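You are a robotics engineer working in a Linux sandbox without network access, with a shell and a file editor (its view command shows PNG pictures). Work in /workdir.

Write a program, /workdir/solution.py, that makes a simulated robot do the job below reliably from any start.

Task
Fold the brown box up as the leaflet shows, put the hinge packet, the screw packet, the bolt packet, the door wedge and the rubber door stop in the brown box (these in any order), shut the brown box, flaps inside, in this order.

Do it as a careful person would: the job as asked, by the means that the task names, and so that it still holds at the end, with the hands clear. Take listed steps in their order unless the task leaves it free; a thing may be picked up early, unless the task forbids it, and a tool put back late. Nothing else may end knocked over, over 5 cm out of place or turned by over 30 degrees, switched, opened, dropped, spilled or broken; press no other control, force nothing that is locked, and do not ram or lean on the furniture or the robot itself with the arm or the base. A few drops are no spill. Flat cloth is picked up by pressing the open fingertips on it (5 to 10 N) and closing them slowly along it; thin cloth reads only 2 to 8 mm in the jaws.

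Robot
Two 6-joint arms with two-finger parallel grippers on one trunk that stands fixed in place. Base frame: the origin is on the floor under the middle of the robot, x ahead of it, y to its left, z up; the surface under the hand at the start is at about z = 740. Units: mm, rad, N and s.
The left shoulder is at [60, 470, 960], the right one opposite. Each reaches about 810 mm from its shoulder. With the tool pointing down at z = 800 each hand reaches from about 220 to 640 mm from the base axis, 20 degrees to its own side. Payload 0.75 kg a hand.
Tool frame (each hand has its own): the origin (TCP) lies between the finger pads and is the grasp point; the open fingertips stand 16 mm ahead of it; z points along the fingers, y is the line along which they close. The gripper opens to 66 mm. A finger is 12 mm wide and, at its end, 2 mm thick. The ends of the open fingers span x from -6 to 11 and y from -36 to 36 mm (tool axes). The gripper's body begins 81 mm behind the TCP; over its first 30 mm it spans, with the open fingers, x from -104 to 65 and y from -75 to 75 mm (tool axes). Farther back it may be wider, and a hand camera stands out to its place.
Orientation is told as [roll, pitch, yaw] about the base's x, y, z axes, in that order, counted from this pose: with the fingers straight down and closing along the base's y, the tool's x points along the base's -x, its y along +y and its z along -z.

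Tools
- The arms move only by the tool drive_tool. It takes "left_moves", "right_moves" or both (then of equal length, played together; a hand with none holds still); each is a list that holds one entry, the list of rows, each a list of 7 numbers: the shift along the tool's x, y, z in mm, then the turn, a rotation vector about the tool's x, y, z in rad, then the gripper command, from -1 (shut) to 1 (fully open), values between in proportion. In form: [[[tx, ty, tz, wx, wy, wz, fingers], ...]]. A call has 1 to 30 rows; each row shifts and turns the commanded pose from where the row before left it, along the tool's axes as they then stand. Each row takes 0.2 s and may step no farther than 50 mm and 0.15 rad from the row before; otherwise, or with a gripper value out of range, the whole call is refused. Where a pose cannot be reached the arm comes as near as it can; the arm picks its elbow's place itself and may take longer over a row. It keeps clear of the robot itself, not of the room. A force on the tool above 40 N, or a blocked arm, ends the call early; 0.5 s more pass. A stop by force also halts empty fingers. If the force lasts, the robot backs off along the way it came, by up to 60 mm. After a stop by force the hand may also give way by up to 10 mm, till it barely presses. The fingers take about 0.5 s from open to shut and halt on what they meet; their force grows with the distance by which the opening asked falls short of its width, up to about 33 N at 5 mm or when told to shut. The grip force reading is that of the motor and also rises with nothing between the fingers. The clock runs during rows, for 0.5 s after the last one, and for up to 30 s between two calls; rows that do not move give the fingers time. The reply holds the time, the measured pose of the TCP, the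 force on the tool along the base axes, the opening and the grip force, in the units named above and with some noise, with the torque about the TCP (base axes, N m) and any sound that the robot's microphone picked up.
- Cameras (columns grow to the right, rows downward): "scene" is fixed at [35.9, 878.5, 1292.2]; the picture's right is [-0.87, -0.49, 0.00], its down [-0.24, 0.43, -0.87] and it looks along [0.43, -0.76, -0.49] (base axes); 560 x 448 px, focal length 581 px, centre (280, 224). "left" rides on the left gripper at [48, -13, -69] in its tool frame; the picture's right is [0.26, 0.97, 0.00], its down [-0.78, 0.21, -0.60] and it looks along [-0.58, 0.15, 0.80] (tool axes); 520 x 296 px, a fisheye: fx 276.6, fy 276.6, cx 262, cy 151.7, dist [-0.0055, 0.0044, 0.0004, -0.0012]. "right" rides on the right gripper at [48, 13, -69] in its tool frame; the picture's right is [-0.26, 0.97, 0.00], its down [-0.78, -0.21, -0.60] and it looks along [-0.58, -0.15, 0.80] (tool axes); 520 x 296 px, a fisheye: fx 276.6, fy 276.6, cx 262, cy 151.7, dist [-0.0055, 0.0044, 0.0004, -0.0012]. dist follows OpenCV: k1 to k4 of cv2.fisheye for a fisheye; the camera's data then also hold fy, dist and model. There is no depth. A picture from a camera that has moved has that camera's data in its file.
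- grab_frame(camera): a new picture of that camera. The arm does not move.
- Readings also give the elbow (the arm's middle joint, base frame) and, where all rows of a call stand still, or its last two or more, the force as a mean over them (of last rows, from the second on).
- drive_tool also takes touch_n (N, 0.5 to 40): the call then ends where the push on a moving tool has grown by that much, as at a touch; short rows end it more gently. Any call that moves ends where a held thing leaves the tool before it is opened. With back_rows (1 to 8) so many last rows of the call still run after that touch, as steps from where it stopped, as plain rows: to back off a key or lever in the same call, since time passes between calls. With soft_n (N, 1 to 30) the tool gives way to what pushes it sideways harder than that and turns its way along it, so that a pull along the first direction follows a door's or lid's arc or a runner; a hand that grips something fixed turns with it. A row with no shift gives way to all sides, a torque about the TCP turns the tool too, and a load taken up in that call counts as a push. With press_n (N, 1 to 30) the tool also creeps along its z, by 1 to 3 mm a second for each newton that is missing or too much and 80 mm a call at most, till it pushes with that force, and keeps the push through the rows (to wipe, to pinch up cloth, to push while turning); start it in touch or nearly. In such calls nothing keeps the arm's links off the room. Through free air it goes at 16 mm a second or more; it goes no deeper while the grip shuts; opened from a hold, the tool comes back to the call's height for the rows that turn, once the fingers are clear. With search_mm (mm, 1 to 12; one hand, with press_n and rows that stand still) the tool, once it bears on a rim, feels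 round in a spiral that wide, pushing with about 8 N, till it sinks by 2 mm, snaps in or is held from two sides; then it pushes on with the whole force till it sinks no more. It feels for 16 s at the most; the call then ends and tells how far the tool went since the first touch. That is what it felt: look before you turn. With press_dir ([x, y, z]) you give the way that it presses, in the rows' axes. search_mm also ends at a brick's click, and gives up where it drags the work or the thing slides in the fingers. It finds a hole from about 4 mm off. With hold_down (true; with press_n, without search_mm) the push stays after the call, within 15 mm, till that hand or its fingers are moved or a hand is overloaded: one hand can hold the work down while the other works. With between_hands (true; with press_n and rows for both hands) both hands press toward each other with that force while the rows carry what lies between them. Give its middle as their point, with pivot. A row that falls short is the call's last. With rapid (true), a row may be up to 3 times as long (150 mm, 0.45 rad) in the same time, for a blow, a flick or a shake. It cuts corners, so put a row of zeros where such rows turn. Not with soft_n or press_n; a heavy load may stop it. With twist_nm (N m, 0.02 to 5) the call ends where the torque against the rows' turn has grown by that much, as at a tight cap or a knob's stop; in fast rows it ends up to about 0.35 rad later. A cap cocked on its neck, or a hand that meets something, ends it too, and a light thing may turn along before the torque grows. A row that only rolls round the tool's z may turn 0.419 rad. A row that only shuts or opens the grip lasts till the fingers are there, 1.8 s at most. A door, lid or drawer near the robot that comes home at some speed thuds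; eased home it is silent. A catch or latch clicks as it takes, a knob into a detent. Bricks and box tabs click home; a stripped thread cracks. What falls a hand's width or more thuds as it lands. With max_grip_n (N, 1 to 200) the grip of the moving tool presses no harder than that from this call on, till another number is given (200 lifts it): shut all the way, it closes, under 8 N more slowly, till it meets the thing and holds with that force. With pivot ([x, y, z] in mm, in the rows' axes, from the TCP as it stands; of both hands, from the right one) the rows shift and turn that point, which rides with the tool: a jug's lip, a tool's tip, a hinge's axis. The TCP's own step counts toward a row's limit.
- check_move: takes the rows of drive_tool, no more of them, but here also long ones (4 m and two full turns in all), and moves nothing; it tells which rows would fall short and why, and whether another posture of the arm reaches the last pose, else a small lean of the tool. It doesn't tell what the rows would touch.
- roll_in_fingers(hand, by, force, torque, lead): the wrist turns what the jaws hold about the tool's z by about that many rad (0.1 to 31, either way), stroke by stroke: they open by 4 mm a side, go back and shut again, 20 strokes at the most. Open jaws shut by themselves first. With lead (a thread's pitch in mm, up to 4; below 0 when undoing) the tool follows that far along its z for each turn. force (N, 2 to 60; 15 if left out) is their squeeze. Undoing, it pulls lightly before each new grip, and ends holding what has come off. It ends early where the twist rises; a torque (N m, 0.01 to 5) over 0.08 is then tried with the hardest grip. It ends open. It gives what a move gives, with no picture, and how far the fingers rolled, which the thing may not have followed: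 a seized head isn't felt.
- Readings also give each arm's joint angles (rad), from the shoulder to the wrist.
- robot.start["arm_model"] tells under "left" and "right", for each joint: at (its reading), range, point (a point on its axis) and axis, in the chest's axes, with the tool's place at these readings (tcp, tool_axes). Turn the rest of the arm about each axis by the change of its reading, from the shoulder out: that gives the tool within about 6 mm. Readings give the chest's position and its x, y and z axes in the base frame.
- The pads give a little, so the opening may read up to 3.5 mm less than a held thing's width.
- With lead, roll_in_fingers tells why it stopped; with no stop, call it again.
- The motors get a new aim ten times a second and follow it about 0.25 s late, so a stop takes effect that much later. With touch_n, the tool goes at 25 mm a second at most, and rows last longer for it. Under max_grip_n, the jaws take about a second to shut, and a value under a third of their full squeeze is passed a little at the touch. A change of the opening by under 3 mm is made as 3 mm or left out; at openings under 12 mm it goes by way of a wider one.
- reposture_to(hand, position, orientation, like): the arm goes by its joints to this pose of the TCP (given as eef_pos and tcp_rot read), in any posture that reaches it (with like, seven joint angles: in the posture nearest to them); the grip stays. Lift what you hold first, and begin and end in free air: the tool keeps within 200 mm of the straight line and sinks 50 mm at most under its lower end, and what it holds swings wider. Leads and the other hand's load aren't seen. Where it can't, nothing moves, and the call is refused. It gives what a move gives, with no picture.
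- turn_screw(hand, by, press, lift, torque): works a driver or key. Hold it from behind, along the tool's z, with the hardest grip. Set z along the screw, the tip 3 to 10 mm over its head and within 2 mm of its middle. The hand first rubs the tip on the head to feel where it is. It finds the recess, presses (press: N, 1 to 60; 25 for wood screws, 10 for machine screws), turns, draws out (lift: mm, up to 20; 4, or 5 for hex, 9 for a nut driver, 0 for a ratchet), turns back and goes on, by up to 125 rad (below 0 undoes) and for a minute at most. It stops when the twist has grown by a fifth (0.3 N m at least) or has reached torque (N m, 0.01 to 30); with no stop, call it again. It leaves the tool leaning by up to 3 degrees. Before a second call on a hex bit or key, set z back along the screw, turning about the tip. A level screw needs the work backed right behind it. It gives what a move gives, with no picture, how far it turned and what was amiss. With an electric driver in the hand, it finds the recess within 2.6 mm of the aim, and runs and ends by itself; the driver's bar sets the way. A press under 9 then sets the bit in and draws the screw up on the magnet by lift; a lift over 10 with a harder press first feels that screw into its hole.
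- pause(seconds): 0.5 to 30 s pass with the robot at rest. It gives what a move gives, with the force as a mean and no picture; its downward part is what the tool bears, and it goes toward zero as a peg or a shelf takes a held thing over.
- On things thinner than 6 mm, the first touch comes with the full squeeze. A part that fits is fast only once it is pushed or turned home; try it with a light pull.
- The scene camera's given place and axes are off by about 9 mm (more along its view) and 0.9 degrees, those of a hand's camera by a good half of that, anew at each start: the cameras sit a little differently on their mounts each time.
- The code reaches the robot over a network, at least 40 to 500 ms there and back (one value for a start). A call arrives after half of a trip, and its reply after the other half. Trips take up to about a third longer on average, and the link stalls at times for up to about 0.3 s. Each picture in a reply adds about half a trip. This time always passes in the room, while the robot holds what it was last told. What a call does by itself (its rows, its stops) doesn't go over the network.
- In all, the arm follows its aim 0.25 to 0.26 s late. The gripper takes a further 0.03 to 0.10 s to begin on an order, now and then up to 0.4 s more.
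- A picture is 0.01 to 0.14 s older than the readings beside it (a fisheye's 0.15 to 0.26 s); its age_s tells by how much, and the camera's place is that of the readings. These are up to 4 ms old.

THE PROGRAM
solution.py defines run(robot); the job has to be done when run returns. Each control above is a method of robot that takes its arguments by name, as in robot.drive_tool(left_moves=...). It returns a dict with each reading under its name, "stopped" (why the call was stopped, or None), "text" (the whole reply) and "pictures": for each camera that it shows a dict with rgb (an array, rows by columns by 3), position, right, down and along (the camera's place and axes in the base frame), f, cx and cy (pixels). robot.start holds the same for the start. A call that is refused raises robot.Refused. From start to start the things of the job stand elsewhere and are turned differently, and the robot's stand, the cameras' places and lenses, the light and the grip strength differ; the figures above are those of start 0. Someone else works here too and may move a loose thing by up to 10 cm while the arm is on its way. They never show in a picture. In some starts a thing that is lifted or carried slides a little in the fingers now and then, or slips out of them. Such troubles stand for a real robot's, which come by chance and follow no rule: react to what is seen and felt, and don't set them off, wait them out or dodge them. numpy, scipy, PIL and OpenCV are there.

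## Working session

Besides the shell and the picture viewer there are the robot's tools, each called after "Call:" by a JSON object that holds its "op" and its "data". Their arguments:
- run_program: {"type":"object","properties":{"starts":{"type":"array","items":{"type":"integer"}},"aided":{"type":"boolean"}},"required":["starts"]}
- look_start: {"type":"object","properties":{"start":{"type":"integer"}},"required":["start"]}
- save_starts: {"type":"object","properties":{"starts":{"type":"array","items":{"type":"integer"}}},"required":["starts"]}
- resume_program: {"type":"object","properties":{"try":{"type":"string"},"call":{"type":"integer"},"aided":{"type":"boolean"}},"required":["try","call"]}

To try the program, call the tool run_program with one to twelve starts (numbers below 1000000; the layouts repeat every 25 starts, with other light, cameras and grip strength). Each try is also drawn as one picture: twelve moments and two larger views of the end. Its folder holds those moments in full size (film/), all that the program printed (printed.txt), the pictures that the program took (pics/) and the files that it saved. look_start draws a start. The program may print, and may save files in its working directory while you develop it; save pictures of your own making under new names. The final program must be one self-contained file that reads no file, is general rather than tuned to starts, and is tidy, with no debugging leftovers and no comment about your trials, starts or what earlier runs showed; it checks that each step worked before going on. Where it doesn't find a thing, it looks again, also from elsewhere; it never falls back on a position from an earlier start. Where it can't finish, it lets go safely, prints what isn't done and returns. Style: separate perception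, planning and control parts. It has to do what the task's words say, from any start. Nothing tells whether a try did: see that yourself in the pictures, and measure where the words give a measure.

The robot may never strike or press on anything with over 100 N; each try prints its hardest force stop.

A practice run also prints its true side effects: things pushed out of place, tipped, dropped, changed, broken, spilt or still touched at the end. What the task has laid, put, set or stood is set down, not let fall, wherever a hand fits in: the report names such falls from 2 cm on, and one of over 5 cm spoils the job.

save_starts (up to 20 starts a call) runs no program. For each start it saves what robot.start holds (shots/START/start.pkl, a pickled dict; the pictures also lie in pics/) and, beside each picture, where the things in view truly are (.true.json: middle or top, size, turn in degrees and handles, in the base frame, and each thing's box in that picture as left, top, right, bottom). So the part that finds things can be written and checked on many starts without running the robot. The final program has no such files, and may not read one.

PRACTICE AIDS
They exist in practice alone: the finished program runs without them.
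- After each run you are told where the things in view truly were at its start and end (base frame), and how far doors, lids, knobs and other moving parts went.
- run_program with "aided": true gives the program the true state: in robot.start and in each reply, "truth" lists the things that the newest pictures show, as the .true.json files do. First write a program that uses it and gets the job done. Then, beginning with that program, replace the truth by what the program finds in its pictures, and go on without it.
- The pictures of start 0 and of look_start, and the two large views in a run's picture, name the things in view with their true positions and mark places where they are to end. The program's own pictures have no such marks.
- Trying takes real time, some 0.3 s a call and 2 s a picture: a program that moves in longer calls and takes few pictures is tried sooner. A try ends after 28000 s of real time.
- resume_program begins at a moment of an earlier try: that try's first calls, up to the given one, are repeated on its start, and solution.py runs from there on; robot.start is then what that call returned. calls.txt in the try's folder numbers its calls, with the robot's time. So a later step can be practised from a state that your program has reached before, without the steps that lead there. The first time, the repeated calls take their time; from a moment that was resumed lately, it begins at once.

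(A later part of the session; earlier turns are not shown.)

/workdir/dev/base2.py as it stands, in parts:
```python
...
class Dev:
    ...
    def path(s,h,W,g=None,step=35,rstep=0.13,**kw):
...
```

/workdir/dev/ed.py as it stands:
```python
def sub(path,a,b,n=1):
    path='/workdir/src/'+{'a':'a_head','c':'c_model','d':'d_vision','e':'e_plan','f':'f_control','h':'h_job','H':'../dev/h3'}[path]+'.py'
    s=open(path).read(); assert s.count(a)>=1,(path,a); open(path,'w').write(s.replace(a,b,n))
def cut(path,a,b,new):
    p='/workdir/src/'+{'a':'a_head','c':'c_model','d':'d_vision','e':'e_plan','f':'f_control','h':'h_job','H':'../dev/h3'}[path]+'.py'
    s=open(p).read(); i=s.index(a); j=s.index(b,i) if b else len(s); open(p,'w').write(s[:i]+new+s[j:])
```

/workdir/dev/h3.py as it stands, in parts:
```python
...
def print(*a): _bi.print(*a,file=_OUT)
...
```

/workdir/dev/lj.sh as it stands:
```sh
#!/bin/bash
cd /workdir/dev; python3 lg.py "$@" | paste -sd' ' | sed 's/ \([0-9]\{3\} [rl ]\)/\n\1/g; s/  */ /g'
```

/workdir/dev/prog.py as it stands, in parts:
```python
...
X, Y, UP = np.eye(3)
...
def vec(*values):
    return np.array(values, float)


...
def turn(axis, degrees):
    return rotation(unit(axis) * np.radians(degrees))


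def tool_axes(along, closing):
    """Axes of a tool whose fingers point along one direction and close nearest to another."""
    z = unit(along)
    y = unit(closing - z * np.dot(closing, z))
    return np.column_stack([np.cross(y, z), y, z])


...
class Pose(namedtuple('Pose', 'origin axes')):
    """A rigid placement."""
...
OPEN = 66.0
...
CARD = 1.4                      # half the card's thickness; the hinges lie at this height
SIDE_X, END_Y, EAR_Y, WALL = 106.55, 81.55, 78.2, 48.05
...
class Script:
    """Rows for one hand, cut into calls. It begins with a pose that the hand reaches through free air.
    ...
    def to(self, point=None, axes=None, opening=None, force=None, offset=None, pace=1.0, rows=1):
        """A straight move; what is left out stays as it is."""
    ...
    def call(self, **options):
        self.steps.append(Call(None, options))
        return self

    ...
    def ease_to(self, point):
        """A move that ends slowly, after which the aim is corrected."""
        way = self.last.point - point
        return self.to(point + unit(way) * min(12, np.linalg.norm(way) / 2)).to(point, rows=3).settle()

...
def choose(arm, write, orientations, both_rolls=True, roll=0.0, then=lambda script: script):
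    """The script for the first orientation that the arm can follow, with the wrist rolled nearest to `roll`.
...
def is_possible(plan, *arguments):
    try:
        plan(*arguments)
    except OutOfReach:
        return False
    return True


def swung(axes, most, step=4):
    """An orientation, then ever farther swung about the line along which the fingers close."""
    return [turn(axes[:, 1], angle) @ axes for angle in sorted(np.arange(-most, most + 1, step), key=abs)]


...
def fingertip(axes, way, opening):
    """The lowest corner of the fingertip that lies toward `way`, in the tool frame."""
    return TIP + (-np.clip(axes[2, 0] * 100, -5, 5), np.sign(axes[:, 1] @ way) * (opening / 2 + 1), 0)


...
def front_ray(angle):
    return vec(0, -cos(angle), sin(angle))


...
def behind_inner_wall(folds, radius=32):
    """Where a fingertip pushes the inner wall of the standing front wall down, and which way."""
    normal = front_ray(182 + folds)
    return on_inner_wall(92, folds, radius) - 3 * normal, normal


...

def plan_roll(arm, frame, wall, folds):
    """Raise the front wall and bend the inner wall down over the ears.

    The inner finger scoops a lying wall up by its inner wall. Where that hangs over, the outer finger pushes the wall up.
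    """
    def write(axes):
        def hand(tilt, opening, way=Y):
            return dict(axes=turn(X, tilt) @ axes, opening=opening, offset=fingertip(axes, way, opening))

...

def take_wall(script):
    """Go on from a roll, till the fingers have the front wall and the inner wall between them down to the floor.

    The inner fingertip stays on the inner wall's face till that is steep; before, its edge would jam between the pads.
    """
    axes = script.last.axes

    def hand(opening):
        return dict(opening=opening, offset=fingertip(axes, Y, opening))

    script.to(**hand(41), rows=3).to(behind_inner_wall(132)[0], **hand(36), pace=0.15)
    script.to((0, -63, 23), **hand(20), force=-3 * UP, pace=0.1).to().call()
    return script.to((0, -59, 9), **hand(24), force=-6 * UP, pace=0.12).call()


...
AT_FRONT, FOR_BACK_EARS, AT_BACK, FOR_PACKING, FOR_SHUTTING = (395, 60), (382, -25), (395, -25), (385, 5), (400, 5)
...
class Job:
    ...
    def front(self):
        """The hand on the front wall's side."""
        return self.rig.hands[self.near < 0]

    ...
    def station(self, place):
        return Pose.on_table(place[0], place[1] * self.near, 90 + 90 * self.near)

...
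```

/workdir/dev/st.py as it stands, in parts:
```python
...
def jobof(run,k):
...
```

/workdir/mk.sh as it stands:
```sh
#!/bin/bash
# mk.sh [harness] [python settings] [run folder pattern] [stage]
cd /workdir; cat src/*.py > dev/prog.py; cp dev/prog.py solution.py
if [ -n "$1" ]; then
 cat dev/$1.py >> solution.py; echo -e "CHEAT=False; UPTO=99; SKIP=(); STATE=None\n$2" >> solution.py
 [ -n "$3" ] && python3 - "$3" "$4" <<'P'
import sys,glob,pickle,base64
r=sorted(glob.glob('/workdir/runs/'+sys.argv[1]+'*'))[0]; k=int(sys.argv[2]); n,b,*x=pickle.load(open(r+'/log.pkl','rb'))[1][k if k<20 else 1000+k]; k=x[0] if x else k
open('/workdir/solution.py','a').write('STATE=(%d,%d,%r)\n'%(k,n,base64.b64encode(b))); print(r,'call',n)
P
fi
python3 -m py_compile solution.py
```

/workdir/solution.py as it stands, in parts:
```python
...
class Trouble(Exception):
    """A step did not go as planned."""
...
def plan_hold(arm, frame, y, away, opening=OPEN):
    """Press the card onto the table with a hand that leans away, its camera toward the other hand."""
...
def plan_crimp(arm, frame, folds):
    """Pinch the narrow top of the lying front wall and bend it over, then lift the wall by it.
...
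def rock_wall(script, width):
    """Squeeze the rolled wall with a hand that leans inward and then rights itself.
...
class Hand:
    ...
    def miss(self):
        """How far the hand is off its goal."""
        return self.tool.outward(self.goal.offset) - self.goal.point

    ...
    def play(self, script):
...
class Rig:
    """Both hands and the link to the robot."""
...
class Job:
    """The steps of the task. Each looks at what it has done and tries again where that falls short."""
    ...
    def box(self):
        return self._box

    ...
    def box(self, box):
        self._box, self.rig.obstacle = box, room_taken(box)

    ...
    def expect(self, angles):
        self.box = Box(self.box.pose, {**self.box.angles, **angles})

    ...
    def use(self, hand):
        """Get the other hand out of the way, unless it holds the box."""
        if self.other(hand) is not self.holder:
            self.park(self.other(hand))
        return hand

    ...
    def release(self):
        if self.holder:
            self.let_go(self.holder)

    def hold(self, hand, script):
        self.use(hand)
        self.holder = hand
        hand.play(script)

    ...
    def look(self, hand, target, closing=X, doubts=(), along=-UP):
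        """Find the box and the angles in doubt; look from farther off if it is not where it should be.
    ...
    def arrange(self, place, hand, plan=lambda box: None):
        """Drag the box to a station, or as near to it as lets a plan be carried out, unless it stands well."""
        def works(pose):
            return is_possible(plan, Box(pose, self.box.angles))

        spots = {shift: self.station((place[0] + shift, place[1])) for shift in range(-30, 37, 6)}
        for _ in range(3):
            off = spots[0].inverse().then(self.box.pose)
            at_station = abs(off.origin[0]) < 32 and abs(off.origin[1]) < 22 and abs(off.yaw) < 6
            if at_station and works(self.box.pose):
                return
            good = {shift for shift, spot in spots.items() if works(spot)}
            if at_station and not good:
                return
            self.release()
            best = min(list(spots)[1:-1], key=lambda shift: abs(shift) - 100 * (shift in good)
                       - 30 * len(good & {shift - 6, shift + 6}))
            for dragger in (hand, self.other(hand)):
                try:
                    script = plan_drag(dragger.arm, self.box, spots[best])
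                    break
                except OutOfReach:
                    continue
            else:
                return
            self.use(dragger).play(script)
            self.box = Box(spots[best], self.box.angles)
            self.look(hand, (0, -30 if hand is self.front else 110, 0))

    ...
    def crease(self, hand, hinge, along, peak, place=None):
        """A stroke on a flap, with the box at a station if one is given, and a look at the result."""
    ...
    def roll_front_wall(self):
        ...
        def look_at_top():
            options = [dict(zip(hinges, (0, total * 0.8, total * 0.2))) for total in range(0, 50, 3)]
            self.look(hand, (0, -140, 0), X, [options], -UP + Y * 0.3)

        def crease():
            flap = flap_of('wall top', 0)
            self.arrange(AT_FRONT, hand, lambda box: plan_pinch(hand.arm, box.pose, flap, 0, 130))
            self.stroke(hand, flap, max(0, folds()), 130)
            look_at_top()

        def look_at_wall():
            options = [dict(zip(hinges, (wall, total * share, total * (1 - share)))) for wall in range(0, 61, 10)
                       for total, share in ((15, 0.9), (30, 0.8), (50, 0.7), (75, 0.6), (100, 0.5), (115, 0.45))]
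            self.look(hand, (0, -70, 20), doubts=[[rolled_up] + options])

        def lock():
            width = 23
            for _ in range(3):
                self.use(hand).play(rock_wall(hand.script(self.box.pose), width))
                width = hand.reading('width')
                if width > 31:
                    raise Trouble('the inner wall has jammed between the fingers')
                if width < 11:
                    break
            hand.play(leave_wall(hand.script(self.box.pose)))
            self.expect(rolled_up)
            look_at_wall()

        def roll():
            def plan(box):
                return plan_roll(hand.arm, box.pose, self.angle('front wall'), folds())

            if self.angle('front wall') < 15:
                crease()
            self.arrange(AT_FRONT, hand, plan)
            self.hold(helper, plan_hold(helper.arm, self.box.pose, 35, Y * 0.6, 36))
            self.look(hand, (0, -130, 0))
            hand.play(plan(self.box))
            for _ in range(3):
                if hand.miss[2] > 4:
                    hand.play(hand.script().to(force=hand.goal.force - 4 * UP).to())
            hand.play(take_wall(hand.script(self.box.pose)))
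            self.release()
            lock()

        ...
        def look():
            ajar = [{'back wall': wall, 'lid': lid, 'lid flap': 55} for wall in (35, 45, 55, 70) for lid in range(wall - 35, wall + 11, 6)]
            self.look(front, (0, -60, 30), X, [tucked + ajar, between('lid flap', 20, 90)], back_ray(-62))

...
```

```bash
cd /workdir; python3 - <<'P'
import sys; sys.path.insert(0,'dev')
from ed import *
cut('e',"def plan_roll(arm","def take_wall(script",'''def plan_roll(arm, frame, wall):
    """Push the half-raised front wall upright with the outer finger, then its inner wall down with the inner finger.

    The hand leans so far that the inner wall's edge swings through between the fingers and ends under the inner one.
    """
    def write(axes):
        def hand(tilt, opening, way=-Y):
            return dict(axes=turn(X, tilt) @ axes, opening=opening, offset=fingertip(axes, way, opening))

        def behind_wall(angle, gap=0):
            tilt = np.interp(angle, (10, 90), (25, 54))
            corner = vec(0, -END_Y, CARD) + WALL * front_ray(angle) - 3 * front_ray(angle + 90)
            point = corner - np.interp(angle, (30, 70), (10, 7)) * front_ray(max(angle, 90 - tilt)) - gap * front_ray(180 - tilt)
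            return dict(point=np.maximum(point, (-np.inf, -np.inf, 5)), **hand(tilt, OPEN))

        first = behind_wall(wall, np.interp(wall, (30, 50), (14, 9)))
        script = Script(frame, **{**first, 'point': first['point'] - first['axes'][:, 2] * 75}).ease_to(first['point'])
        for angle in np.linspace(wall - 5, 90, int((90 - wall) / 6) + 2):
            script.to(**behind_wall(angle), force=front_ray(angle + 90) * np.interp(angle, (wall - 5, 80), (0, 4)), pace=0.35)
        script.to().call().to(**hand(54, 42), rows=3)
        point, normal = behind_inner_wall(118)
        return script.to(**hand(10, 42), pace=0.7).to(point, **hand(0, 40, Y), force=normal * 6, pace=0.6).to().call()

    return choose(arm, write, swung(tool_axes(-UP, Y), 8))


''')
P
cat dev/t6.py; cat dev/st.py
```

```text
from st import *
for run in ('070_start25','070_start27'):
  job,L,S=jobof(run,9); job.box=Box(job.station(FOR_SHUTTING),job.box.angles)
  for dx in (-30,-15,0,15,30):
    b=Box(job.station((400+dx,5)),job.box.angles); s=Box(b.pose,{**b.angles,'back wall':52,'lid':49}); h=Box(b.pose,{**b.angles,'back wall':90,'lid':66,'lid flap':66})
    print(run,dx,is_possible(plan_steady,job.front.arm,b,job.near),is_possible(plan_raise_lid,job.back.arm,b,124),is_possible(plan_raise_bent_lid,job.back.arm,s,141),is_possible(plan_fence,job.front.arm,s),is_possible(plan_tuck,job.front.arm,h),
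      np.round(plan_look(job.front.arm,b.pose,vec(0,-60,30),from_the_front(35),280,0,False).last.point))
print(lid_under(vec(0,-8,93)),lid_under(vec(0,-6,89)),lid_under(vec(0,-4,83)))
# helpers: rebuild a Job from a logged state
from dbg import *
def jobof(run,k):
    r=sorted(glob.glob('/workdir/runs/'+run+'*'))[0]; L,S=pickle.load(open(r+'/log.pkl','rb'))
    d=pickle.loads(S[k][1])
    class R: start={**d['reply'],'pictures':{h:dict(position=[0,0,0],right=X,down=Y,along=UP) for h in('left','right')}}
    job=Job(R); job.box=Box(Pose(*d['box'][0]),d['box'][1]); job.near=d['near']
    job.packed={k:Fitting(k,STANCES[k][v[2]],Pose(*v[3])) for k,v in dict(d['packed']).items()}
    job.fittings={k:Fitting(k,STANCES[k][v[2]],Pose(*v[3])) for k,v in d['fit'].items()}
    for h in job.rig.hands:
        e,m,c,g,l=d['hands'][h.name]; h.arm.errors=e; h.arm.mount=Pose(*m); h.command=Pose(*c); h.goal=Goal(*g)
    return job,L,S
```

```bash
cd /workdir; ./mk.sh; cd dev; ls ../runs | grep -E "_start(2|5)$" | tail -4; cat > t7.py <<'P'
from st import *
for run in ('073_start31','073_start34','073_start40'):
 for near in (1,-1):
  job,L,S=jobof(run,5); job.near=near
  out=[]
  for dx in (-30,-15,0,15,30):
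   for dy in (-20,20):
    for yaw in (-6,6):
     p=job.station((AT_FRONT[0]+dx,AT_FRONT[1]+dy)); p=Pose(p.origin,turn(UP,yaw)@p.axes)
     out.append('%d%d%d'%(is_possible(plan_crimp,job.front.arm,p,30),is_possible(plan_roll,job.front.arm,p,25),is_possible(plan_roll,job.front.arm,p,52)))
  print(run,near,' '.join(out))
P
python3 t7.py
```

```text
063_start5
064_start2
065_start2
066_start2
073_start31 1 111 111 111 111 111 111 111 111 111 111 111 111 111 111 111 111 111 111 111 111
073_start31 -1 111 111 111 111 111 111 111 111 111 111 111 111 111 111 111 111 111 111 111 111
073_start34 1 111 111 111 111 111 111 111 111 111 111 111 111 111 111 111 111 111 111 111 111
073_start34 -1 111 111 111 111 111 111 111 111 111 111 111 111 111 111 111 111 111 111 111 111
073_start40 1 111 111 111 111 111 111 111 111 111 111 111 111 111 111 111 111 111 111 111 111
073_start40 -1 111 111 111 111 111 111 111 111 111 111 111 111 111 111 111 111 111 111 111 111
```

```bash
cd /workdir; cat > dev/x7.py <<'P'
def exp(self):
    hand=self.front
    hinges = ('front wall', 'wall top', 'inner wall')
    folds=self.angle('wall top')+self.angle('inner wall')
    hand.play(plan_crimp(hand.arm,self.box.pose,folds))
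    options = [dict(zip(hinges, (wall, total * share, total * (1 - share)))) for wall in range(0, 61, 10)
               for total, share in ((15, 0.9), (30, 0.8), (50, 0.7), (75, 0.6), (100, 0.5), (115, 0.45))]
    self.look(hand, (0, -110, 30), X, [options], -UP + Y*0.5)
    Rig.ROWS=3
    hand.play(plan_roll(hand.arm,self.box.pose,self.angle('front wall')))
    hand.play(take_wall(hand.script(self.box.pose)))
    Rig.ROWS=30; self.release(); Rig.ROWS=4
    self.use(hand).play(rock_wall(hand.script(self.box.pose),23))
    Rig.ROWS=30
Job.steps=lambda self:[(0,0)]*5+[('exp',lambda:exp(self))]
Job.recover=lambda self:None
P
./mk.sh h3 "SPY={5:WALLS}; UPTO=6" 070_start49 257; cat dev/x7.py >> solution.py
```

```text
/workdir/runs/070_start49 call 257
```

Call:
{"op": "resume_program", "data": {"try": "070_start49", "call": 257, "aided": true}}

```text
start 49: the program ran to its end; ended at 771 s after 85 calls; force stops 0; side effects: kit box front is still touched; kit box inner is still touched; picture: runs/076_start49/film.png
truly, at the start (base frame, mm): brown box middle [458.0, 38.0, 741.0], turned 165.0 degrees; hinge packet middle [429.0, 379.0, 749.0], turned 146.0 degrees; brown box inside top [458.0, 37.0, 743.0], turned 165.0 degrees; screw packet middle [535.0, 305.0, 750.0], turned -151.0 degrees; bolt packet middle [244.0, 422.0, 749.0], turned 70.0 degrees; door wedge middle [395.0, -388.0, 750.0], turned -118.0 degrees; rubber door stop middle [582.0, -386.0, 750.0], turned -121.0 degrees; brown box right front ear middle [360.0, 176.0, 741.0], turned to -0.0 degrees (shut 90.0, open 0.0); brown box inner wall middle [499.0, 193.0, 741.0], turned to -0.0 degrees (shut 90.0, open 0.0); brown box wall top middle [492.0, 167.0, 741.0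], turned to -0.0 degrees (shut 90.0, open 0.0); brown box front wall middle [485.0, 141.0, 741.0], turned to -0.0 degrees (shut 90.0, open 0.0); brown box right side middle [332.0, 72.0, 741.0], turned to 0.0 degrees (shut 90.0, open 0.0); brown box right back ear middle [305.0, -29.0, 741.0], turned to 0.0 degrees (shut 90.0, open 0.0); brown box right lid wing middle [288.0, -133.0, 741.0], turned to 0.0 degrees (shut 90.0, open 0.0); brown box left front ear middle [612.0, 109.0, 741.0], turned to -0.0 degrees (shut 90.0, open 0.0); brown box back wall middle [431.0, -64.0, 741.0], turned to -0.0 degrees (shut 90.0, open 0.0)
truly, at the end (base frame, mm): brown box middle [401.0, 49.0, 744.0], turned 179.0 degrees; hinge packet middle [429.0, 379.0, 749.0], turned 146.0 degrees; brown box inside top [401.0, 47.0, 745.0], turned 179.0 degrees; screw packet middle [535.0, 305.0, 750.0], turned -151.0 degrees; bolt packet middle [294.0, 424.0, 749.0], turned 90.0 degrees; door wedge middle [399.0, -419.0, 750.0], turned 180.0 degrees; rubber door stop middle [582.0, -386.0, 750.0], turned -121.0 degrees; brown box front wall middle [402.0, 131.0, 766.0], turned to 90.0 degrees (shut 90.0, open 0.0); brown box inner wall middle [402.0, 125.0, 768.0], turned to 110.2 degrees (shut 90.0, open 0.0); brown box wall top middle [402.0, 128.0, 791.0], turned to 69.9 degrees (shut 90.0, open 0.0); brown box right front ear middle [324.0, 129.0, 766.0], turned to 89.6 degrees (shut 90.0, open 0.0); brown box left front ear middle [480.0, 127.0, 766.0], turned to 89.6 degrees (shut 90.0, open 0.0); brown box right side middle [294.0, 51.0, 768.0], turned to 88.3 degrees (shut 90.0, open 0.0); brown box left side middle [509.0, 48.0, 768.0], turned to 88.3 degrees (shut 90.0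, open 0.0); brown box right back ear middle [320.0, -30.0, 771.0], turned to 84.2 degrees (shut 90.0, open 0.0); brown box left back ear middle [481.0, -33.0, 771.0], turned to 83.6 degrees (shut 90.0, open 0.0)
truly, parts that move: brown box right front ear turns from 90 (shut) to 0 (open) degrees: -0 at the start, -0 to 99.3 on the way, 89.6 at the end; brown box inner wall turns from 90 (shut) to 0 (open) degrees: -0 at the start, -0 to 110.3 on the way, 110.2 at the end; brown box wall top turns from 90 (shut) to 0 (open) degrees: -0 at the start, -0 to 96.3 on the way, 69.9 at the end; brown box front wall turns from 90 (shut) to 0 (open) degrees: -0 at the start, -0.3 to 91 on the way, 90 at the end; brown box right side turns from 90 (shut) to 0 (open) degrees: 0 at the start, 0 to 89.9 on the way, 88.3 at the end; brown box right back ear turns from 90 (shut) to 0 (open) degrees: 0 at the start, 0 to 84.7 on the way, 84.2 at the end; brown box right lid wing turns from 90 (shut) to 0 (open) degrees: 0 at the start, 0 to 0 on the way, 0 at the end; brown box left front ear turns from 90 (shut) to 0 (open) degrees: -0 at the start, -0 to 96.7 on the way, 89.6 at the end
```

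```bash
cd /workdir; d=$(ls -d runs/* | tail -1); echo $d; cat $d/out.txt | cut -c1-170; dev/lj.sh $(basename $d) 262 400 l
```

```text
runs/076_start49
start 23:43:08
== 5 exp call 257 t None real 0 cpu 1
272 l 403,50,180 d[-4.  4.] 0 s1.00/130 *fw 27/25 *wt 43/? *iw 28/?
== end call 342 t 770.6 real 256 cpu 5 rows 220
262 l [-4 -137 4] [-4 -131 4] z[0 1] F[-1 -7 26] w5.6 g32 -> 399,54,741 y180 t0 iw52.2 wt37.5 fw-0.3
264 l [-4 -132 7] [-4 -129 6] z[-0 -21] F[-8 5 1] w3.0 g32 -> 399,54,741 y180 t0 iw33.5 wt84.1 fw-0.0
266 l [-3 -124 32] [-3 -122 32] z[0 -10] F[-7 4 -2] w2.3 g32 -> 399,54,741 y180 t0 iw17.5 wt53.4 fw31.9
268 l [1 -143 103] [2 -99 96] z[1 -9] F[1 -1 -4] w44.4 g0 -> 399,54,741 y180 t0 iw23.5 wt45.5 fw25.2
270 l [-8 -231 159] [58 -232 159] z[-0 27] F[-6 3 -1] w66.0 g0 -> 399,54,741 y180 t0 fw25.2
272 look [403.4 50.4 739.2] 180 {'front wall': 27, 'wall top': 43, 'inner wall': 28}
273 l [-13 -222 140] [49 -202 150] z[-0 29] F[5 -3 -0] w66.0 g0 -> 399,54,741 y180 t0 iw23.6 fw25.2
275 l [-14 -209 119] [36 -172 140] z[-1 30] F[5 -2 0] w66.0 g0 -> 399,54,741 y180 t0 iw23.6 wt45.5 fw25.2
277 l [-11 -193 98] [21 -144 127] z[-0 31] F[5 -3 1] w66.0 g0 -> 399,54,741 y180 t0 iw23.6 wt45.5 fw25.2
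279 l [-4 -175 81] [5 -119 115] z[-0 32] F[4 -3 1] w66.0 g0 -> 399,54,741 y180 t0 iw23.6 wt45.5 fw25.1
281 l [-1 -155 42] [-0 -99 77] z[-0 31] F[4 -2 2] w66.0 g0 -> 399,54,741 y180 t0 iw23.6 wt45.5 fw25.1
283 l [-3 -136 8] [-2 -80 42] z[-1 31] F[4 -3 3] w66.0 g0 -> 399,54,741 y180 t0 wt45.5 iw23.6 fw25.1
285 l [-3 -133 5] [-2 -76 39] z[-1 31] F[4 -2 3] w66.0 g0 -> 399,54,741 y180 t0 wt45.5 iw23.6 fw25.1
287 l [1 -116 15] [2 -61 51] z[0 34] F[-6 3 -6] w66.0 g0 -> 399,54,741 y180 t0 iw23.6 wt45.4 fw31.1
289 l [1 -107 27] [2 -57 70] z[-0 40] F[-5 2 -8] w66.0 g0 -> 399,54,741 y180 t0 iw23.6 wt45.4 fw49.0
291 l [1 -97 36] [2 -52 84] z[-0 47] F[-1 -3 -2] w66.0 g0 -> 399,54,743 y180 t1 iw23.6 wt45.4 fw69.1
293 l [1 -85 39] [2 -46 93] z[-0 54] F[0 -5 2] w66.0 g0 -> 399,54,741 y180 t0 wt44.6 iw23.6 fw90.7
295 l [1 -85 39] [1 -46 93] z[-0 54] F[-1 -5 2] w66.0 g0 -> 399,54,741 y180 t0 wt44.6 iw23.6 fw90.7
297 l [-1 -84 42] [-1 -60 76] z[-0 54] F[-2 -4 3] w41.9 g1 -> 399,54,741 y180 t0 wt44.6 iw23.6 fw91.0
299 l [1 -84 39] [1 -51 66] z[-0 40] F[-0 -5 -5] w42.1 g2 -> 399,54,741 y180 t0 wt44.5 iw25.3 fw90.7
301 l [2 -83 40] [1 -45 58] z[0 25] F[7 -11 2] w42.4 g3 -> 399,54,741 y180 t0 wt53.3 iw31.2 fw91.0
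303 l [1 -83 41] [1 -42 49] z[0 11] F[8 -13 4] w42.2 g2 -> 400,54,741 y180 t0 wt54.7 iw44.9 fw91.0
305 l [0 -89 35] [1 -49 34] z[1 -0] F[3 -3 4] w39.3 g1 -> 400,54,741 y180 t0 wt77.4 iw49.3 fw86.6
307 l [0 -89 34] [1 -49 34] z[1 -0] F[3 -3 3] w39.2 g1 -> 400,54,741 y180 t0 wt77.8 iw49.3 fw86.6
309 l [0 -91 34] [1 -48 34] z[1 -0] F[-1 4 4] w42.4 g1 -> 400,54,741 y180 t0 wt78.4 iw48.6 fw86.6
311 l [2 -87 26] [2 -54 26] z[1 -0] F[-2 3 5] w32.7 g1 -> 400,54,741 y180 t0 iw54.3 wt88.0 fw87.5
313 l [2 -84 21] [2 -62 21] z[1 0] F[-2 1 5] w21.6 g3 -> 400,54,741 y180 t0 iw61.4 fw89.3 wt96.2
315 l [2 -84 21] [2 -63 21] z[1 0] F[-2 -0 8] w21.1 g4 -> 400,54,741 y180 t0 iw62.2 fw89.2 wt96.3
317 l [4 -84 6] [5 -58 6] z[1 0] F[4 -4 5] w25.2 g10 -> 400,54,741 y180 t0 iw63.6 fw88.7 wt95.7
319 l [4 -84 6] [5 -58 6] z[1 0] F[3 -3 10] w25.4 g7 -> 400,54,741 y180 t0 iw63.6 fw88.7 wt95.7
321 l [3 -83 6] [4 -58 6] z[1 0] F[3 -2 9] w25.4 g7 -> 400,53,741 y180 t0 iw63.6 fw88.7 wt95.7
323 l [3 -83 6] [4 -58 6] z[1 0] F[2 -3 10] w25.4 g7 -> 400,53,741 y180 t0 iw63.6 fw88.7 wt95.7
325 l [3 -83 6] [4 -58 6] z[1 0] F[2 -3 9] w25.4 g7 -> 400,53,741 y180 t0 iw63.6 fw88.7 wt95.7
327 l [3 -83 6] [4 -58 6] z[1 0] F[2 -3 9] w25.4 g7 -> 400,53,741 y180 t0 iw63.6 fw88.7 wt95.7
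329 l [3 -83 6] [4 -58 6] z[1 0] F[3 -4 8] w25.4 g7 -> 400,53,741 y180 t0 iw63.6 fw88.7 wt95.7
331 l [3 -83 5] [4 -58 6] z[1 0] F[3 -4 8] w25.4 g7 -> 400,53,741 y180 t0 iw63.6 fw88.7 wt95.7
333 l [3 -87 7] [3 -56 4] z[1 -6] F[6 -9 13] w30.7 g12 -> 401,56,741 y179 t0 iw67.8 fw90.1 wt84.4
335 l [3 -87 8] [3 -56 4] z[1 -8] F[7 -9 15] w31.1 g12 -> 401,56,741 y179 t0 iw67.9 fw90.6 wt84.4
337 l [2 -79 5] [2 -70 4] z[0 -7] F[-5 4 7] w9.1 g22 -> 401,49,741 y179 t0 fw90.4 iw110.3 wt69.8
339 l [2 -79 5] [2 -70 5] z[0 -1] F[-3 3 5] w8.2 g32 -> 401,49,741 y179 t0 fw90.0 iw110.2 wt69.9
341 l [2 -79 5] [2 -71 5] z[0 1] F[-4 3 5] w8.1 g32 -> 401,49,744 y179 t2 fw90.0 iw110.2 wt69.9
```

```bash
cd /workdir; python3 - <<'P'
import sys; sys.path.insert(0,'dev')
from ed import *
sub('h',"for total in range(0, 50, 3)]","for total in range(0, 76, 3)]")
cut('h',"        def look_at_wall():","        def lock():",'''        def look_at_wall(lean=0.0):
            options = [dict(zip(hinges, (wall, total * share, total * (1 - share)))) for wall in range(0, 61, 10)
                       for total, share in ((15, 0.9), (30, 0.8), (50, 0.7), (75, 0.6), (100, 0.5), (115, 0.45))]
            self.look(hand, (0, -70 - 80 * lean, 25), X, [[rolled_up] + options], -UP + Y * lean)

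''')
cut('h',"        def roll():","            for _ in range(3):\n                if hand.miss[2] > 4",'''        def is_lying():
            return self.angle('front wall') < 15

        def roll():
            if is_lying() and folds() < 45:
                crease()
            self.arrange(AT_FRONT, hand, lambda box: plan_roll(hand.arm, box.pose, 25))
            self.hold(helper, plan_hold(helper.arm, self.box.pose, 35, Y * 0.6, 36))
            self.look(hand, (0, -130, 0))
            if is_lying():
                hand.play(plan_crimp(hand.arm, self.box.pose, folds()))
                self.expect(dict(zip(hinges, (27, 50, 20))))
                look_at_wall(0.5)
            if is_lying():
                raise Trouble('the front wall has not come up')
            hand.play(plan_roll(hand.arm, self.box.pose, self.angle('front wall')))
''')
P
./mk.sh h3 "SPY={5:WALLS}"; grep -n "def roll_front_wall" -A85 solution.py | sed -n 18,62p
```

```text
2043-
2044-        def look_at_wall(lean=0.0):
2045-            options = [dict(zip(hinges, (wall, total * share, total * (1 - share)))) for wall in range(0, 61, 10)
2046-                       for total, share in ((15, 0.9), (30, 0.8), (50, 0.7), (75, 0.6), (100, 0.5), (115, 0.45))]
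2047-            self.look(hand, (0, -70 - 80 * lean, 25), X, [[rolled_up] + options], -UP + Y * lean)
2048-
2049-        def lock():
2050-            width = 23
2051-            for _ in range(3):
2052-                self.use(hand).play(rock_wall(hand.script(self.box.pose), width))
2053-                width = hand.reading('width')
2054-                if width > 31:
2055-                    raise Trouble('the inner wall has jammed between the fingers')
2056-                if width < 11:
2057-                    break
2058-            hand.play(leave_wall(hand.script(self.box.pose)))
2059-            self.expect(rolled_up)
2060-            look_at_wall()
2061-
2062-        def is_lying():
2063-            return self.angle('front wall') < 15
2064-
2065-        def roll():
2066-            if is_lying() and folds() < 45:
2067-                crease()
2068-            self.arrange(AT_FRONT, hand, lambda box: plan_roll(hand.arm, box.pose, 25))
2069-            self.hold(helper, plan_hold(helper.arm, self.box.pose, 35, Y * 0.6, 36))
2070-            self.look(hand, (0, -130, 0))
2071-            if is_lying():
2072-                hand.play(plan_crimp(hand.arm, self.box.pose, folds()))
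2073-                self.expect(dict(zip(hinges, (27, 50, 20))))
2074-                look_at_wall(0.5)
2075-            if is_lying():
2076-                raise Trouble('the front wall has not come up')
2077-            hand.play(plan_roll(hand.arm, self.box.pose, self.angle('front wall')))
2078-            for _ in range(3):
2079-                if hand.miss[2] > 4:
2080-                    hand.play(hand.script().to(force=hand.goal.force - 4 * UP).to())
2081-            hand.play(take_wall(hand.script(self.box.pose)))
2082-            self.release()
2083-            lock()
2084-
2085-        def seat():
2086-            self.use(hand).play(plan_press(hand.arm, self.box.pose, vec(0, -78, 52), 18))
2087-            look_at_wall()
```

Call:
{"op": "run_program", "data": {"starts": [31,47,34,52,55,58,68,50,51,66,74,62], "aided": true}}

```text
start 31: the program ran to its end; ended at 1542 s after 583 calls; force stops 0; side effects: none; picture: runs/077_start31/film.png
truly, at the start (base frame, mm): brown box middle [388.0, 30.0, 741.0], turned -171.0 degrees; hinge packet middle [333.0, 364.0, 749.0], turned -179.0 degrees; brown box inside top [388.0, 28.0, 743.0], turned -171.0 degrees; screw packet middle [515.0, 355.0, 750.0], turned -168.0 degrees; bolt packet middle [590.0, 448.0, 749.0], turned -107.0 degrees; door wedge middle [495.0, -326.0, 750.0], turned -97.0 degrees; rubber door stop middle [568.0, -359.0, 750.0], turned 53.0 degrees; brown box lid middle [422.0, -174.0, 741.0], turned to 0.0 degrees (shut 90.0, open 0.0); brown box back wall middle [405.0, -75.0, 741.0], turned to -0.0 degrees (shut 90.0, open 0.0); brown box right lid wing middle [303.0, -196.0, 741.0], turned to 0.0 degrees (shut 90.0, open 0.0); brown box right back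 ear middle [276.0, -95.0, 741.0], turned to 0.0 degrees (shut 90.0, open 0.0); brown box lid flap middle [437.0, -269.0, 741.0], turned to 0.0 degrees (shut 90.0, open 0.0); brown box left lid wing middle [541.0, -157.0, 741.0], turned to 0.0 degrees (shut 90.0, open 0.0); brown box left back ear middle [534.0, -53.0, 741.0], turned to 0.0 degrees (shut 90.0, open 0.0); brown box right side middle [259.0, 8.0, 741.0], turned to 0.0 degrees (shut 90.0, open 0.0); brown box left side middle [517.0, 51.0, 741.0], turned to 0.0 degrees (shut 90.0, open 0.0)
truly, at the end (base frame, mm): brown box middle [406.0, 17.0, 741.0], turned 178.0 degrees; brown box inside top [406.0, 15.0, 743.0], turned 178.0 degrees; brown box wall top middle [409.0, 95.0, 790.0], turned to 79.6 degrees (shut 90.0, open 0.0); brown box front wall middle [409.0, 98.0, 766.0], turned to 89.5 degrees (shut 90.0, open 0.0); brown box inner wall middle [409.0, 91.0, 767.0], turned to 99.4 degrees (shut 90.0, open 0.0); brown box lid flap middle [409.0, 87.0, 771.0], turned to 87.4 degrees (shut 90.0, open 0.0); brown box back wall middle [404.0, -66.0, 766.0], turned to 87.3 degrees (shut 90.0, open 0.0); brown box right side middle [300.0, 20.0, 766.0], turned to 90.9 degrees (shut 90.0, open 0.0); brown box right lid wing middle [306.0, 16.0, 772.0], turned to 95.1 degrees (shut 90.0, open 0.0); brown box lid middle [406.0, 9.0, 790.0], turned to 92.1 degrees (shut 90.0, open 0.0)
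truly, parts that move: brown box lid turns from 90 (shut) to 0 (open) degrees: 0 at the start, -0.8 to 94.2 on the way, 92.1 at the end; brown box back wall turns from 90 (shut) to 0 (open) degrees: -0 at the start, -0.4 to 90.5 on the way, 87.3 at the end; brown box right lid wing turns from 90 (shut) to 0 (open) degrees: 0 at the start, 0 to 169.5 on the way, 95.1 at the end; brown box right back ear turns from 90 (shut) to 0 (open) degrees: 0 at the start, -33.2 to 161.8 on the way, 89.5 at the end; brown box lid flap turns from 90 (shut) to 0 (open) degrees: 0 at the start, 0 to 134.2 on the way, 87.4 at the end; brown box left lid wing turns from 90 (shut) to 0 (open) degrees: 0 at the start, 0 to 172 on the way, 96.3 at the end; brown box left back ear turns from 90 (shut) to 0 (open) degrees: 0 at the start, -26.7 to 159.6 on the way, 89.4 at the end; brown box right side turns from 90 (shut) to 0 (open) degrees: 0 at the start, 0 to 150.8 on the way, 90.9 at the end

start 47: the program ran to its end; ended at 1474 s after 644 calls; force stops 1, the hardest at 40 N; side effects: none; picture: runs/077_start47/film.png
truly, at the start (base frame, mm): brown box middle [449.0, 83.0, 741.0], turned 162.0 degrees; hinge packet middle [642.0, 442.0, 749.0], turned 6.0 degrees; brown box inside top [448.0, 81.0, 743.0], turned 162.0 degrees; screw packet middle [577.0, 525.0, 750.0], turned 87.0 degrees; bolt packet middle [471.0, 381.0, 749.0], turned -102.0 degrees; door wedge middle [569.0, -390.0, 750.0], turned -172.0 degrees; rubber door stop middle [409.0, -312.0, 750.0], turned -90.0 degrees; brown box back wall middle [416.0, -18.0, 741.0], turned to -0.0 degrees (shut 90.0, open 0.0); brown box lid middle [385.0, -114.0, 741.0], turned to 0.0 degrees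 (shut 90.0, open 0.0); brown box right lid wing middle [270.0, -80.0, 741.0], turned to 0.0 degrees (shut 90.0, open 0.0); brown box right back ear middle [292.0, 23.0, 741.0], turned to 0.0 degrees (shut 90.0, open 0.0); brown box lid flap middle [356.0, -205.0, 741.0], turned to 0.0 degrees (shut 90.0, open 0.0); brown box right side middle [324.0, 123.0, 741.0], turned to 0.0 degrees (shut 90.0, open 0.0); brown box left lid wing middle [499.0, -154.0, 741.0], turned to 0.0 degrees (shut 90.0, open 0.0); brown box right front ear middle [358.0, 225.0, 741.0], turned to -0.0 degrees (shut 90.0, open 0.0); brown box left back ear middle [541.0, -57.0, 741.0], turned to 0.0 degrees (shut 90.0, open 0.0)
truly, at the end (base frame, mm): brown box middle [406.0, 7.0, 741.0], turned -179.0 degrees; brown box inside top [406.0, 6.0, 743.0], turned -179.0 degrees; brown box wall top middle [405.0, 86.0, 790.0], turned to 89.3 degrees (shut 90.0, open 0.0); brown box front wall middle [405.0, 89.0, 766.0], turned to 89.4 degrees (shut 90.0, open 0.0); brown box inner wall middle [405.0, 82.0, 766.0], turned to 89.8 degrees (shut 90.0, open 0.0); brown box lid flap middle [405.0, 78.0, 767.0], turned to 86.3 degrees (shut 90.0, open 0.0); brown box back wall middle [407.0, -75.0, 766.0], turned to 87.5 degrees (shut 90.0, open 0.0); brown box lid middle [406.0, 0.0, 788.0], turned to 93.4 degrees (shut 90.0, open 0.0)
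truly, parts that move: brown box back wall turns from 90 (shut) to 0 (open) degrees: -0 at the start, -1.8 to 90.5 on the way, 87.5 at the end; brown box lid turns from 90 (shut) to 0 (open) degrees: 0 at the start, -0.6 to 93.7 on the way, 93.4 at the end; brown box right lid wing turns from 90 (shut) to 0 (open) degrees: 0 at the start, 0 to 172 on the way, 97.4 at the end; brown box right back ear turns from 90 (shut) to 0 (open) degrees: 0 at the start, -32.1 to 161.8 on the way, 89.4 at the end; brown box lid flap turns from 90 (shut) to 0 (open) degrees: 0 at the start, 0 to 128.6 on the way, 86.3 at the end; brown box right side turns from 90 (shut) to 0 (open) degrees: 0 at the start, 0 to 150.4 on the way, 90.2 at the end; brown box left lid wing turns from 90 (shut) to 0 (open) degrees: 0 at the start, 0 to 172 on the way, 98.8 at the end; brown box right front ear turns from 90 (shut) to 0 (open) degrees: -0 at the start, -31.8 to 160.6 on the way, 89.6 at the end

start 34: the program ran to its end; ended at 1312 s after 553 calls; force stops 0; side effects: none; picture: runs/077_start34/film.png
truly, at the start (base frame, mm): brown box middle [426.0, 80.0, 741.0], turned -172.0 degrees; hinge packet middle [318.0, 479.0, 749.0], turned 157.0 degrees; brown box inside top [427.0, 79.0, 743.0], turned -172.0 degrees; screw packet middle [510.0, 386.0, 750.0], turned -40.0 degrees; bolt packet middle [412.0, 380.0, 749.0], turned -124.0 degrees; door wedge middle [380.0, -433.0, 750.0], turned 75.0 degrees; rubber door stop middle [478.0, -282.0, 750.0], turned -101.0 degrees; brown box inner wall middle [404.0, 239.0, 741.0], turned to -0.0 degrees (shut 90.0, open 0.0); brown box wall top middle [408.0, 212.0, 741.0], turned to -0.0 degrees (shut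 90.0, open 0.0); brown box front wall middle [412.0, 185.0, 741.0], turned to -0.0 degrees (shut 90.0, open 0.0); brown box left front ear middle [541.0, 205.0, 741.0], turned to -0.0 degrees (shut 90.0, open 0.0); brown box right back ear middle [312.0, -42.0, 741.0], turned to 0.0 degrees (shut 90.0, open 0.0); brown box right lid wing middle [336.0, -144.0, 741.0], turned to 0.0 degrees (shut 90.0, open 0.0); brown box right front ear middle [282.0, 168.0, 741.0], turned to -0.0 degrees (shut 90.0, open 0.0); brown box right side middle [297.0, 62.0, 741.0], turned to 0.0 degrees (shut 90.0, open 0.0); brown box left side middle [556.0, 99.0, 741.0], turned to 0.0 degrees (shut 90.0, open 0.0)
truly, at the end (base frame, mm): brown box middle [376.0, 14.0, 741.0], turned 179.0 degrees; brown box inside top [376.0, 12.0, 743.0], turned 179.0 degrees; brown box wall top middle [378.0, 93.0, 790.0], turned to 88.4 degrees (shut 90.0, open 0.0); brown box front wall middle [378.0, 96.0, 766.0], turned to 89.4 degrees (shut 90.0, open 0.0); brown box inner wall middle [378.0, 89.0, 766.0], turned to 90.7 degrees (shut 90.0, open 0.0); brown box back wall middle [375.0, -68.0, 766.0], turned to 87.5 degrees (shut 90.0, open 0.0); brown box lid middle [376.0, 7.0, 788.0], turned to 93.8 degrees (shut 90.0, open 0.0); brown box right side middle [270.0, 16.0, 766.0], turned to 90.2 degrees (shut 90.0, open 0.0)
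truly, parts that move: brown box inner wall turns from 90 (shut) to 0 (open) degrees: -0 at the start, -0 to 109.5 on the way, 90.7 at the end; brown box wall top turns from 90 (shut) to 0 (open) degrees: -0 at the start, -0 to 101.2 on the way, 88.4 at the end; brown box front wall turns from 90 (shut) to 0 (open) degrees: -0 at the start, -0.2 to 90.7 on the way, 89.4 at the end; brown box left front ear turns from 90 (shut) to 0 (open) degrees: -0 at the start, -26 to 159.5 on the way, 89.6 at the end; brown box right back ear turns from 90 (shut) to 0 (open) degrees: 0 at the start, -30.5 to 160.7 on the way, 89.4 at the end; brown box right lid wing turns from 90 (shut) to 0 (open) degrees: 0 at the start, 0 to 172 on the way, 96.1 at the end; brown box right front ear turns from 90 (shut) to 0 (open) degrees: -0 at the start, -30.3 to 161 on the way, 89.6 at the end; brown box right side turns from 90 (shut) to 0 (open) degrees: 0 at the start, 0 to 150.1 on the way, 90.2 at the end

start 52: the program ran to its end; ended at 674 s after 264 calls; force stops 0; side effects: kit box is still touched; picture: runs/077_start52/film.png
truly, at the start (base frame, mm): brown box middle [426.0, -146.0, 741.0], turned 33.0 degrees; hinge packet middle [515.0, 300.0, 749.0], turned -39.0 degrees; brown box inside top [425.0, -145.0, 743.0], turned 33.0 degrees; screw packet middle [663.0, 267.0, 750.0], turned 45.0 degrees; bolt packet middle [329.0, 359.0, 749.0], turned 79.0 degrees; door wedge middle [449.0, -466.0, 750.0], turned 81.0 degrees; rubber door stop middle [376.0, -403.0, 750.0], turned -92.0 degrees; brown box front wall middle [483.0, -235.0, 741.0], turned to -0.0 degrees (shut 90.0, open 0.0); brown box wall top middle [498.0, -258.0, 741.0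], turned to -0.0 degrees (shut 90.0, open 0.0); brown box right lid wing middle [414.0, 95.0, 741.0], turned to 0.0 degrees (shut 90.0, open 0.0); brown box left front ear middle [374.0, -307.0, 741.0], turned to -0.0 degrees (shut 90.0, open 0.0); brown box inner wall middle [512.0, -281.0, 741.0], turned to -0.0 degrees (shut 90.0, open 0.0); brown box left side middle [316.0, -217.0, 741.0], turned to 0.0 degrees (shut 90.0, open 0.0); brown box lid flap middle [262.0, 108.0, 741.0], turned to 0.0 degrees (shut 90.0, open 0.0); brown box lid middle [314.0, 27.0, 741.0], turned to -0.0 degrees (shut 90.0, open 0.0); brown box right back ear middle [478.0, 13.0, 741.0], turned to 0.0 degrees (shut 90.0, open 0.0)
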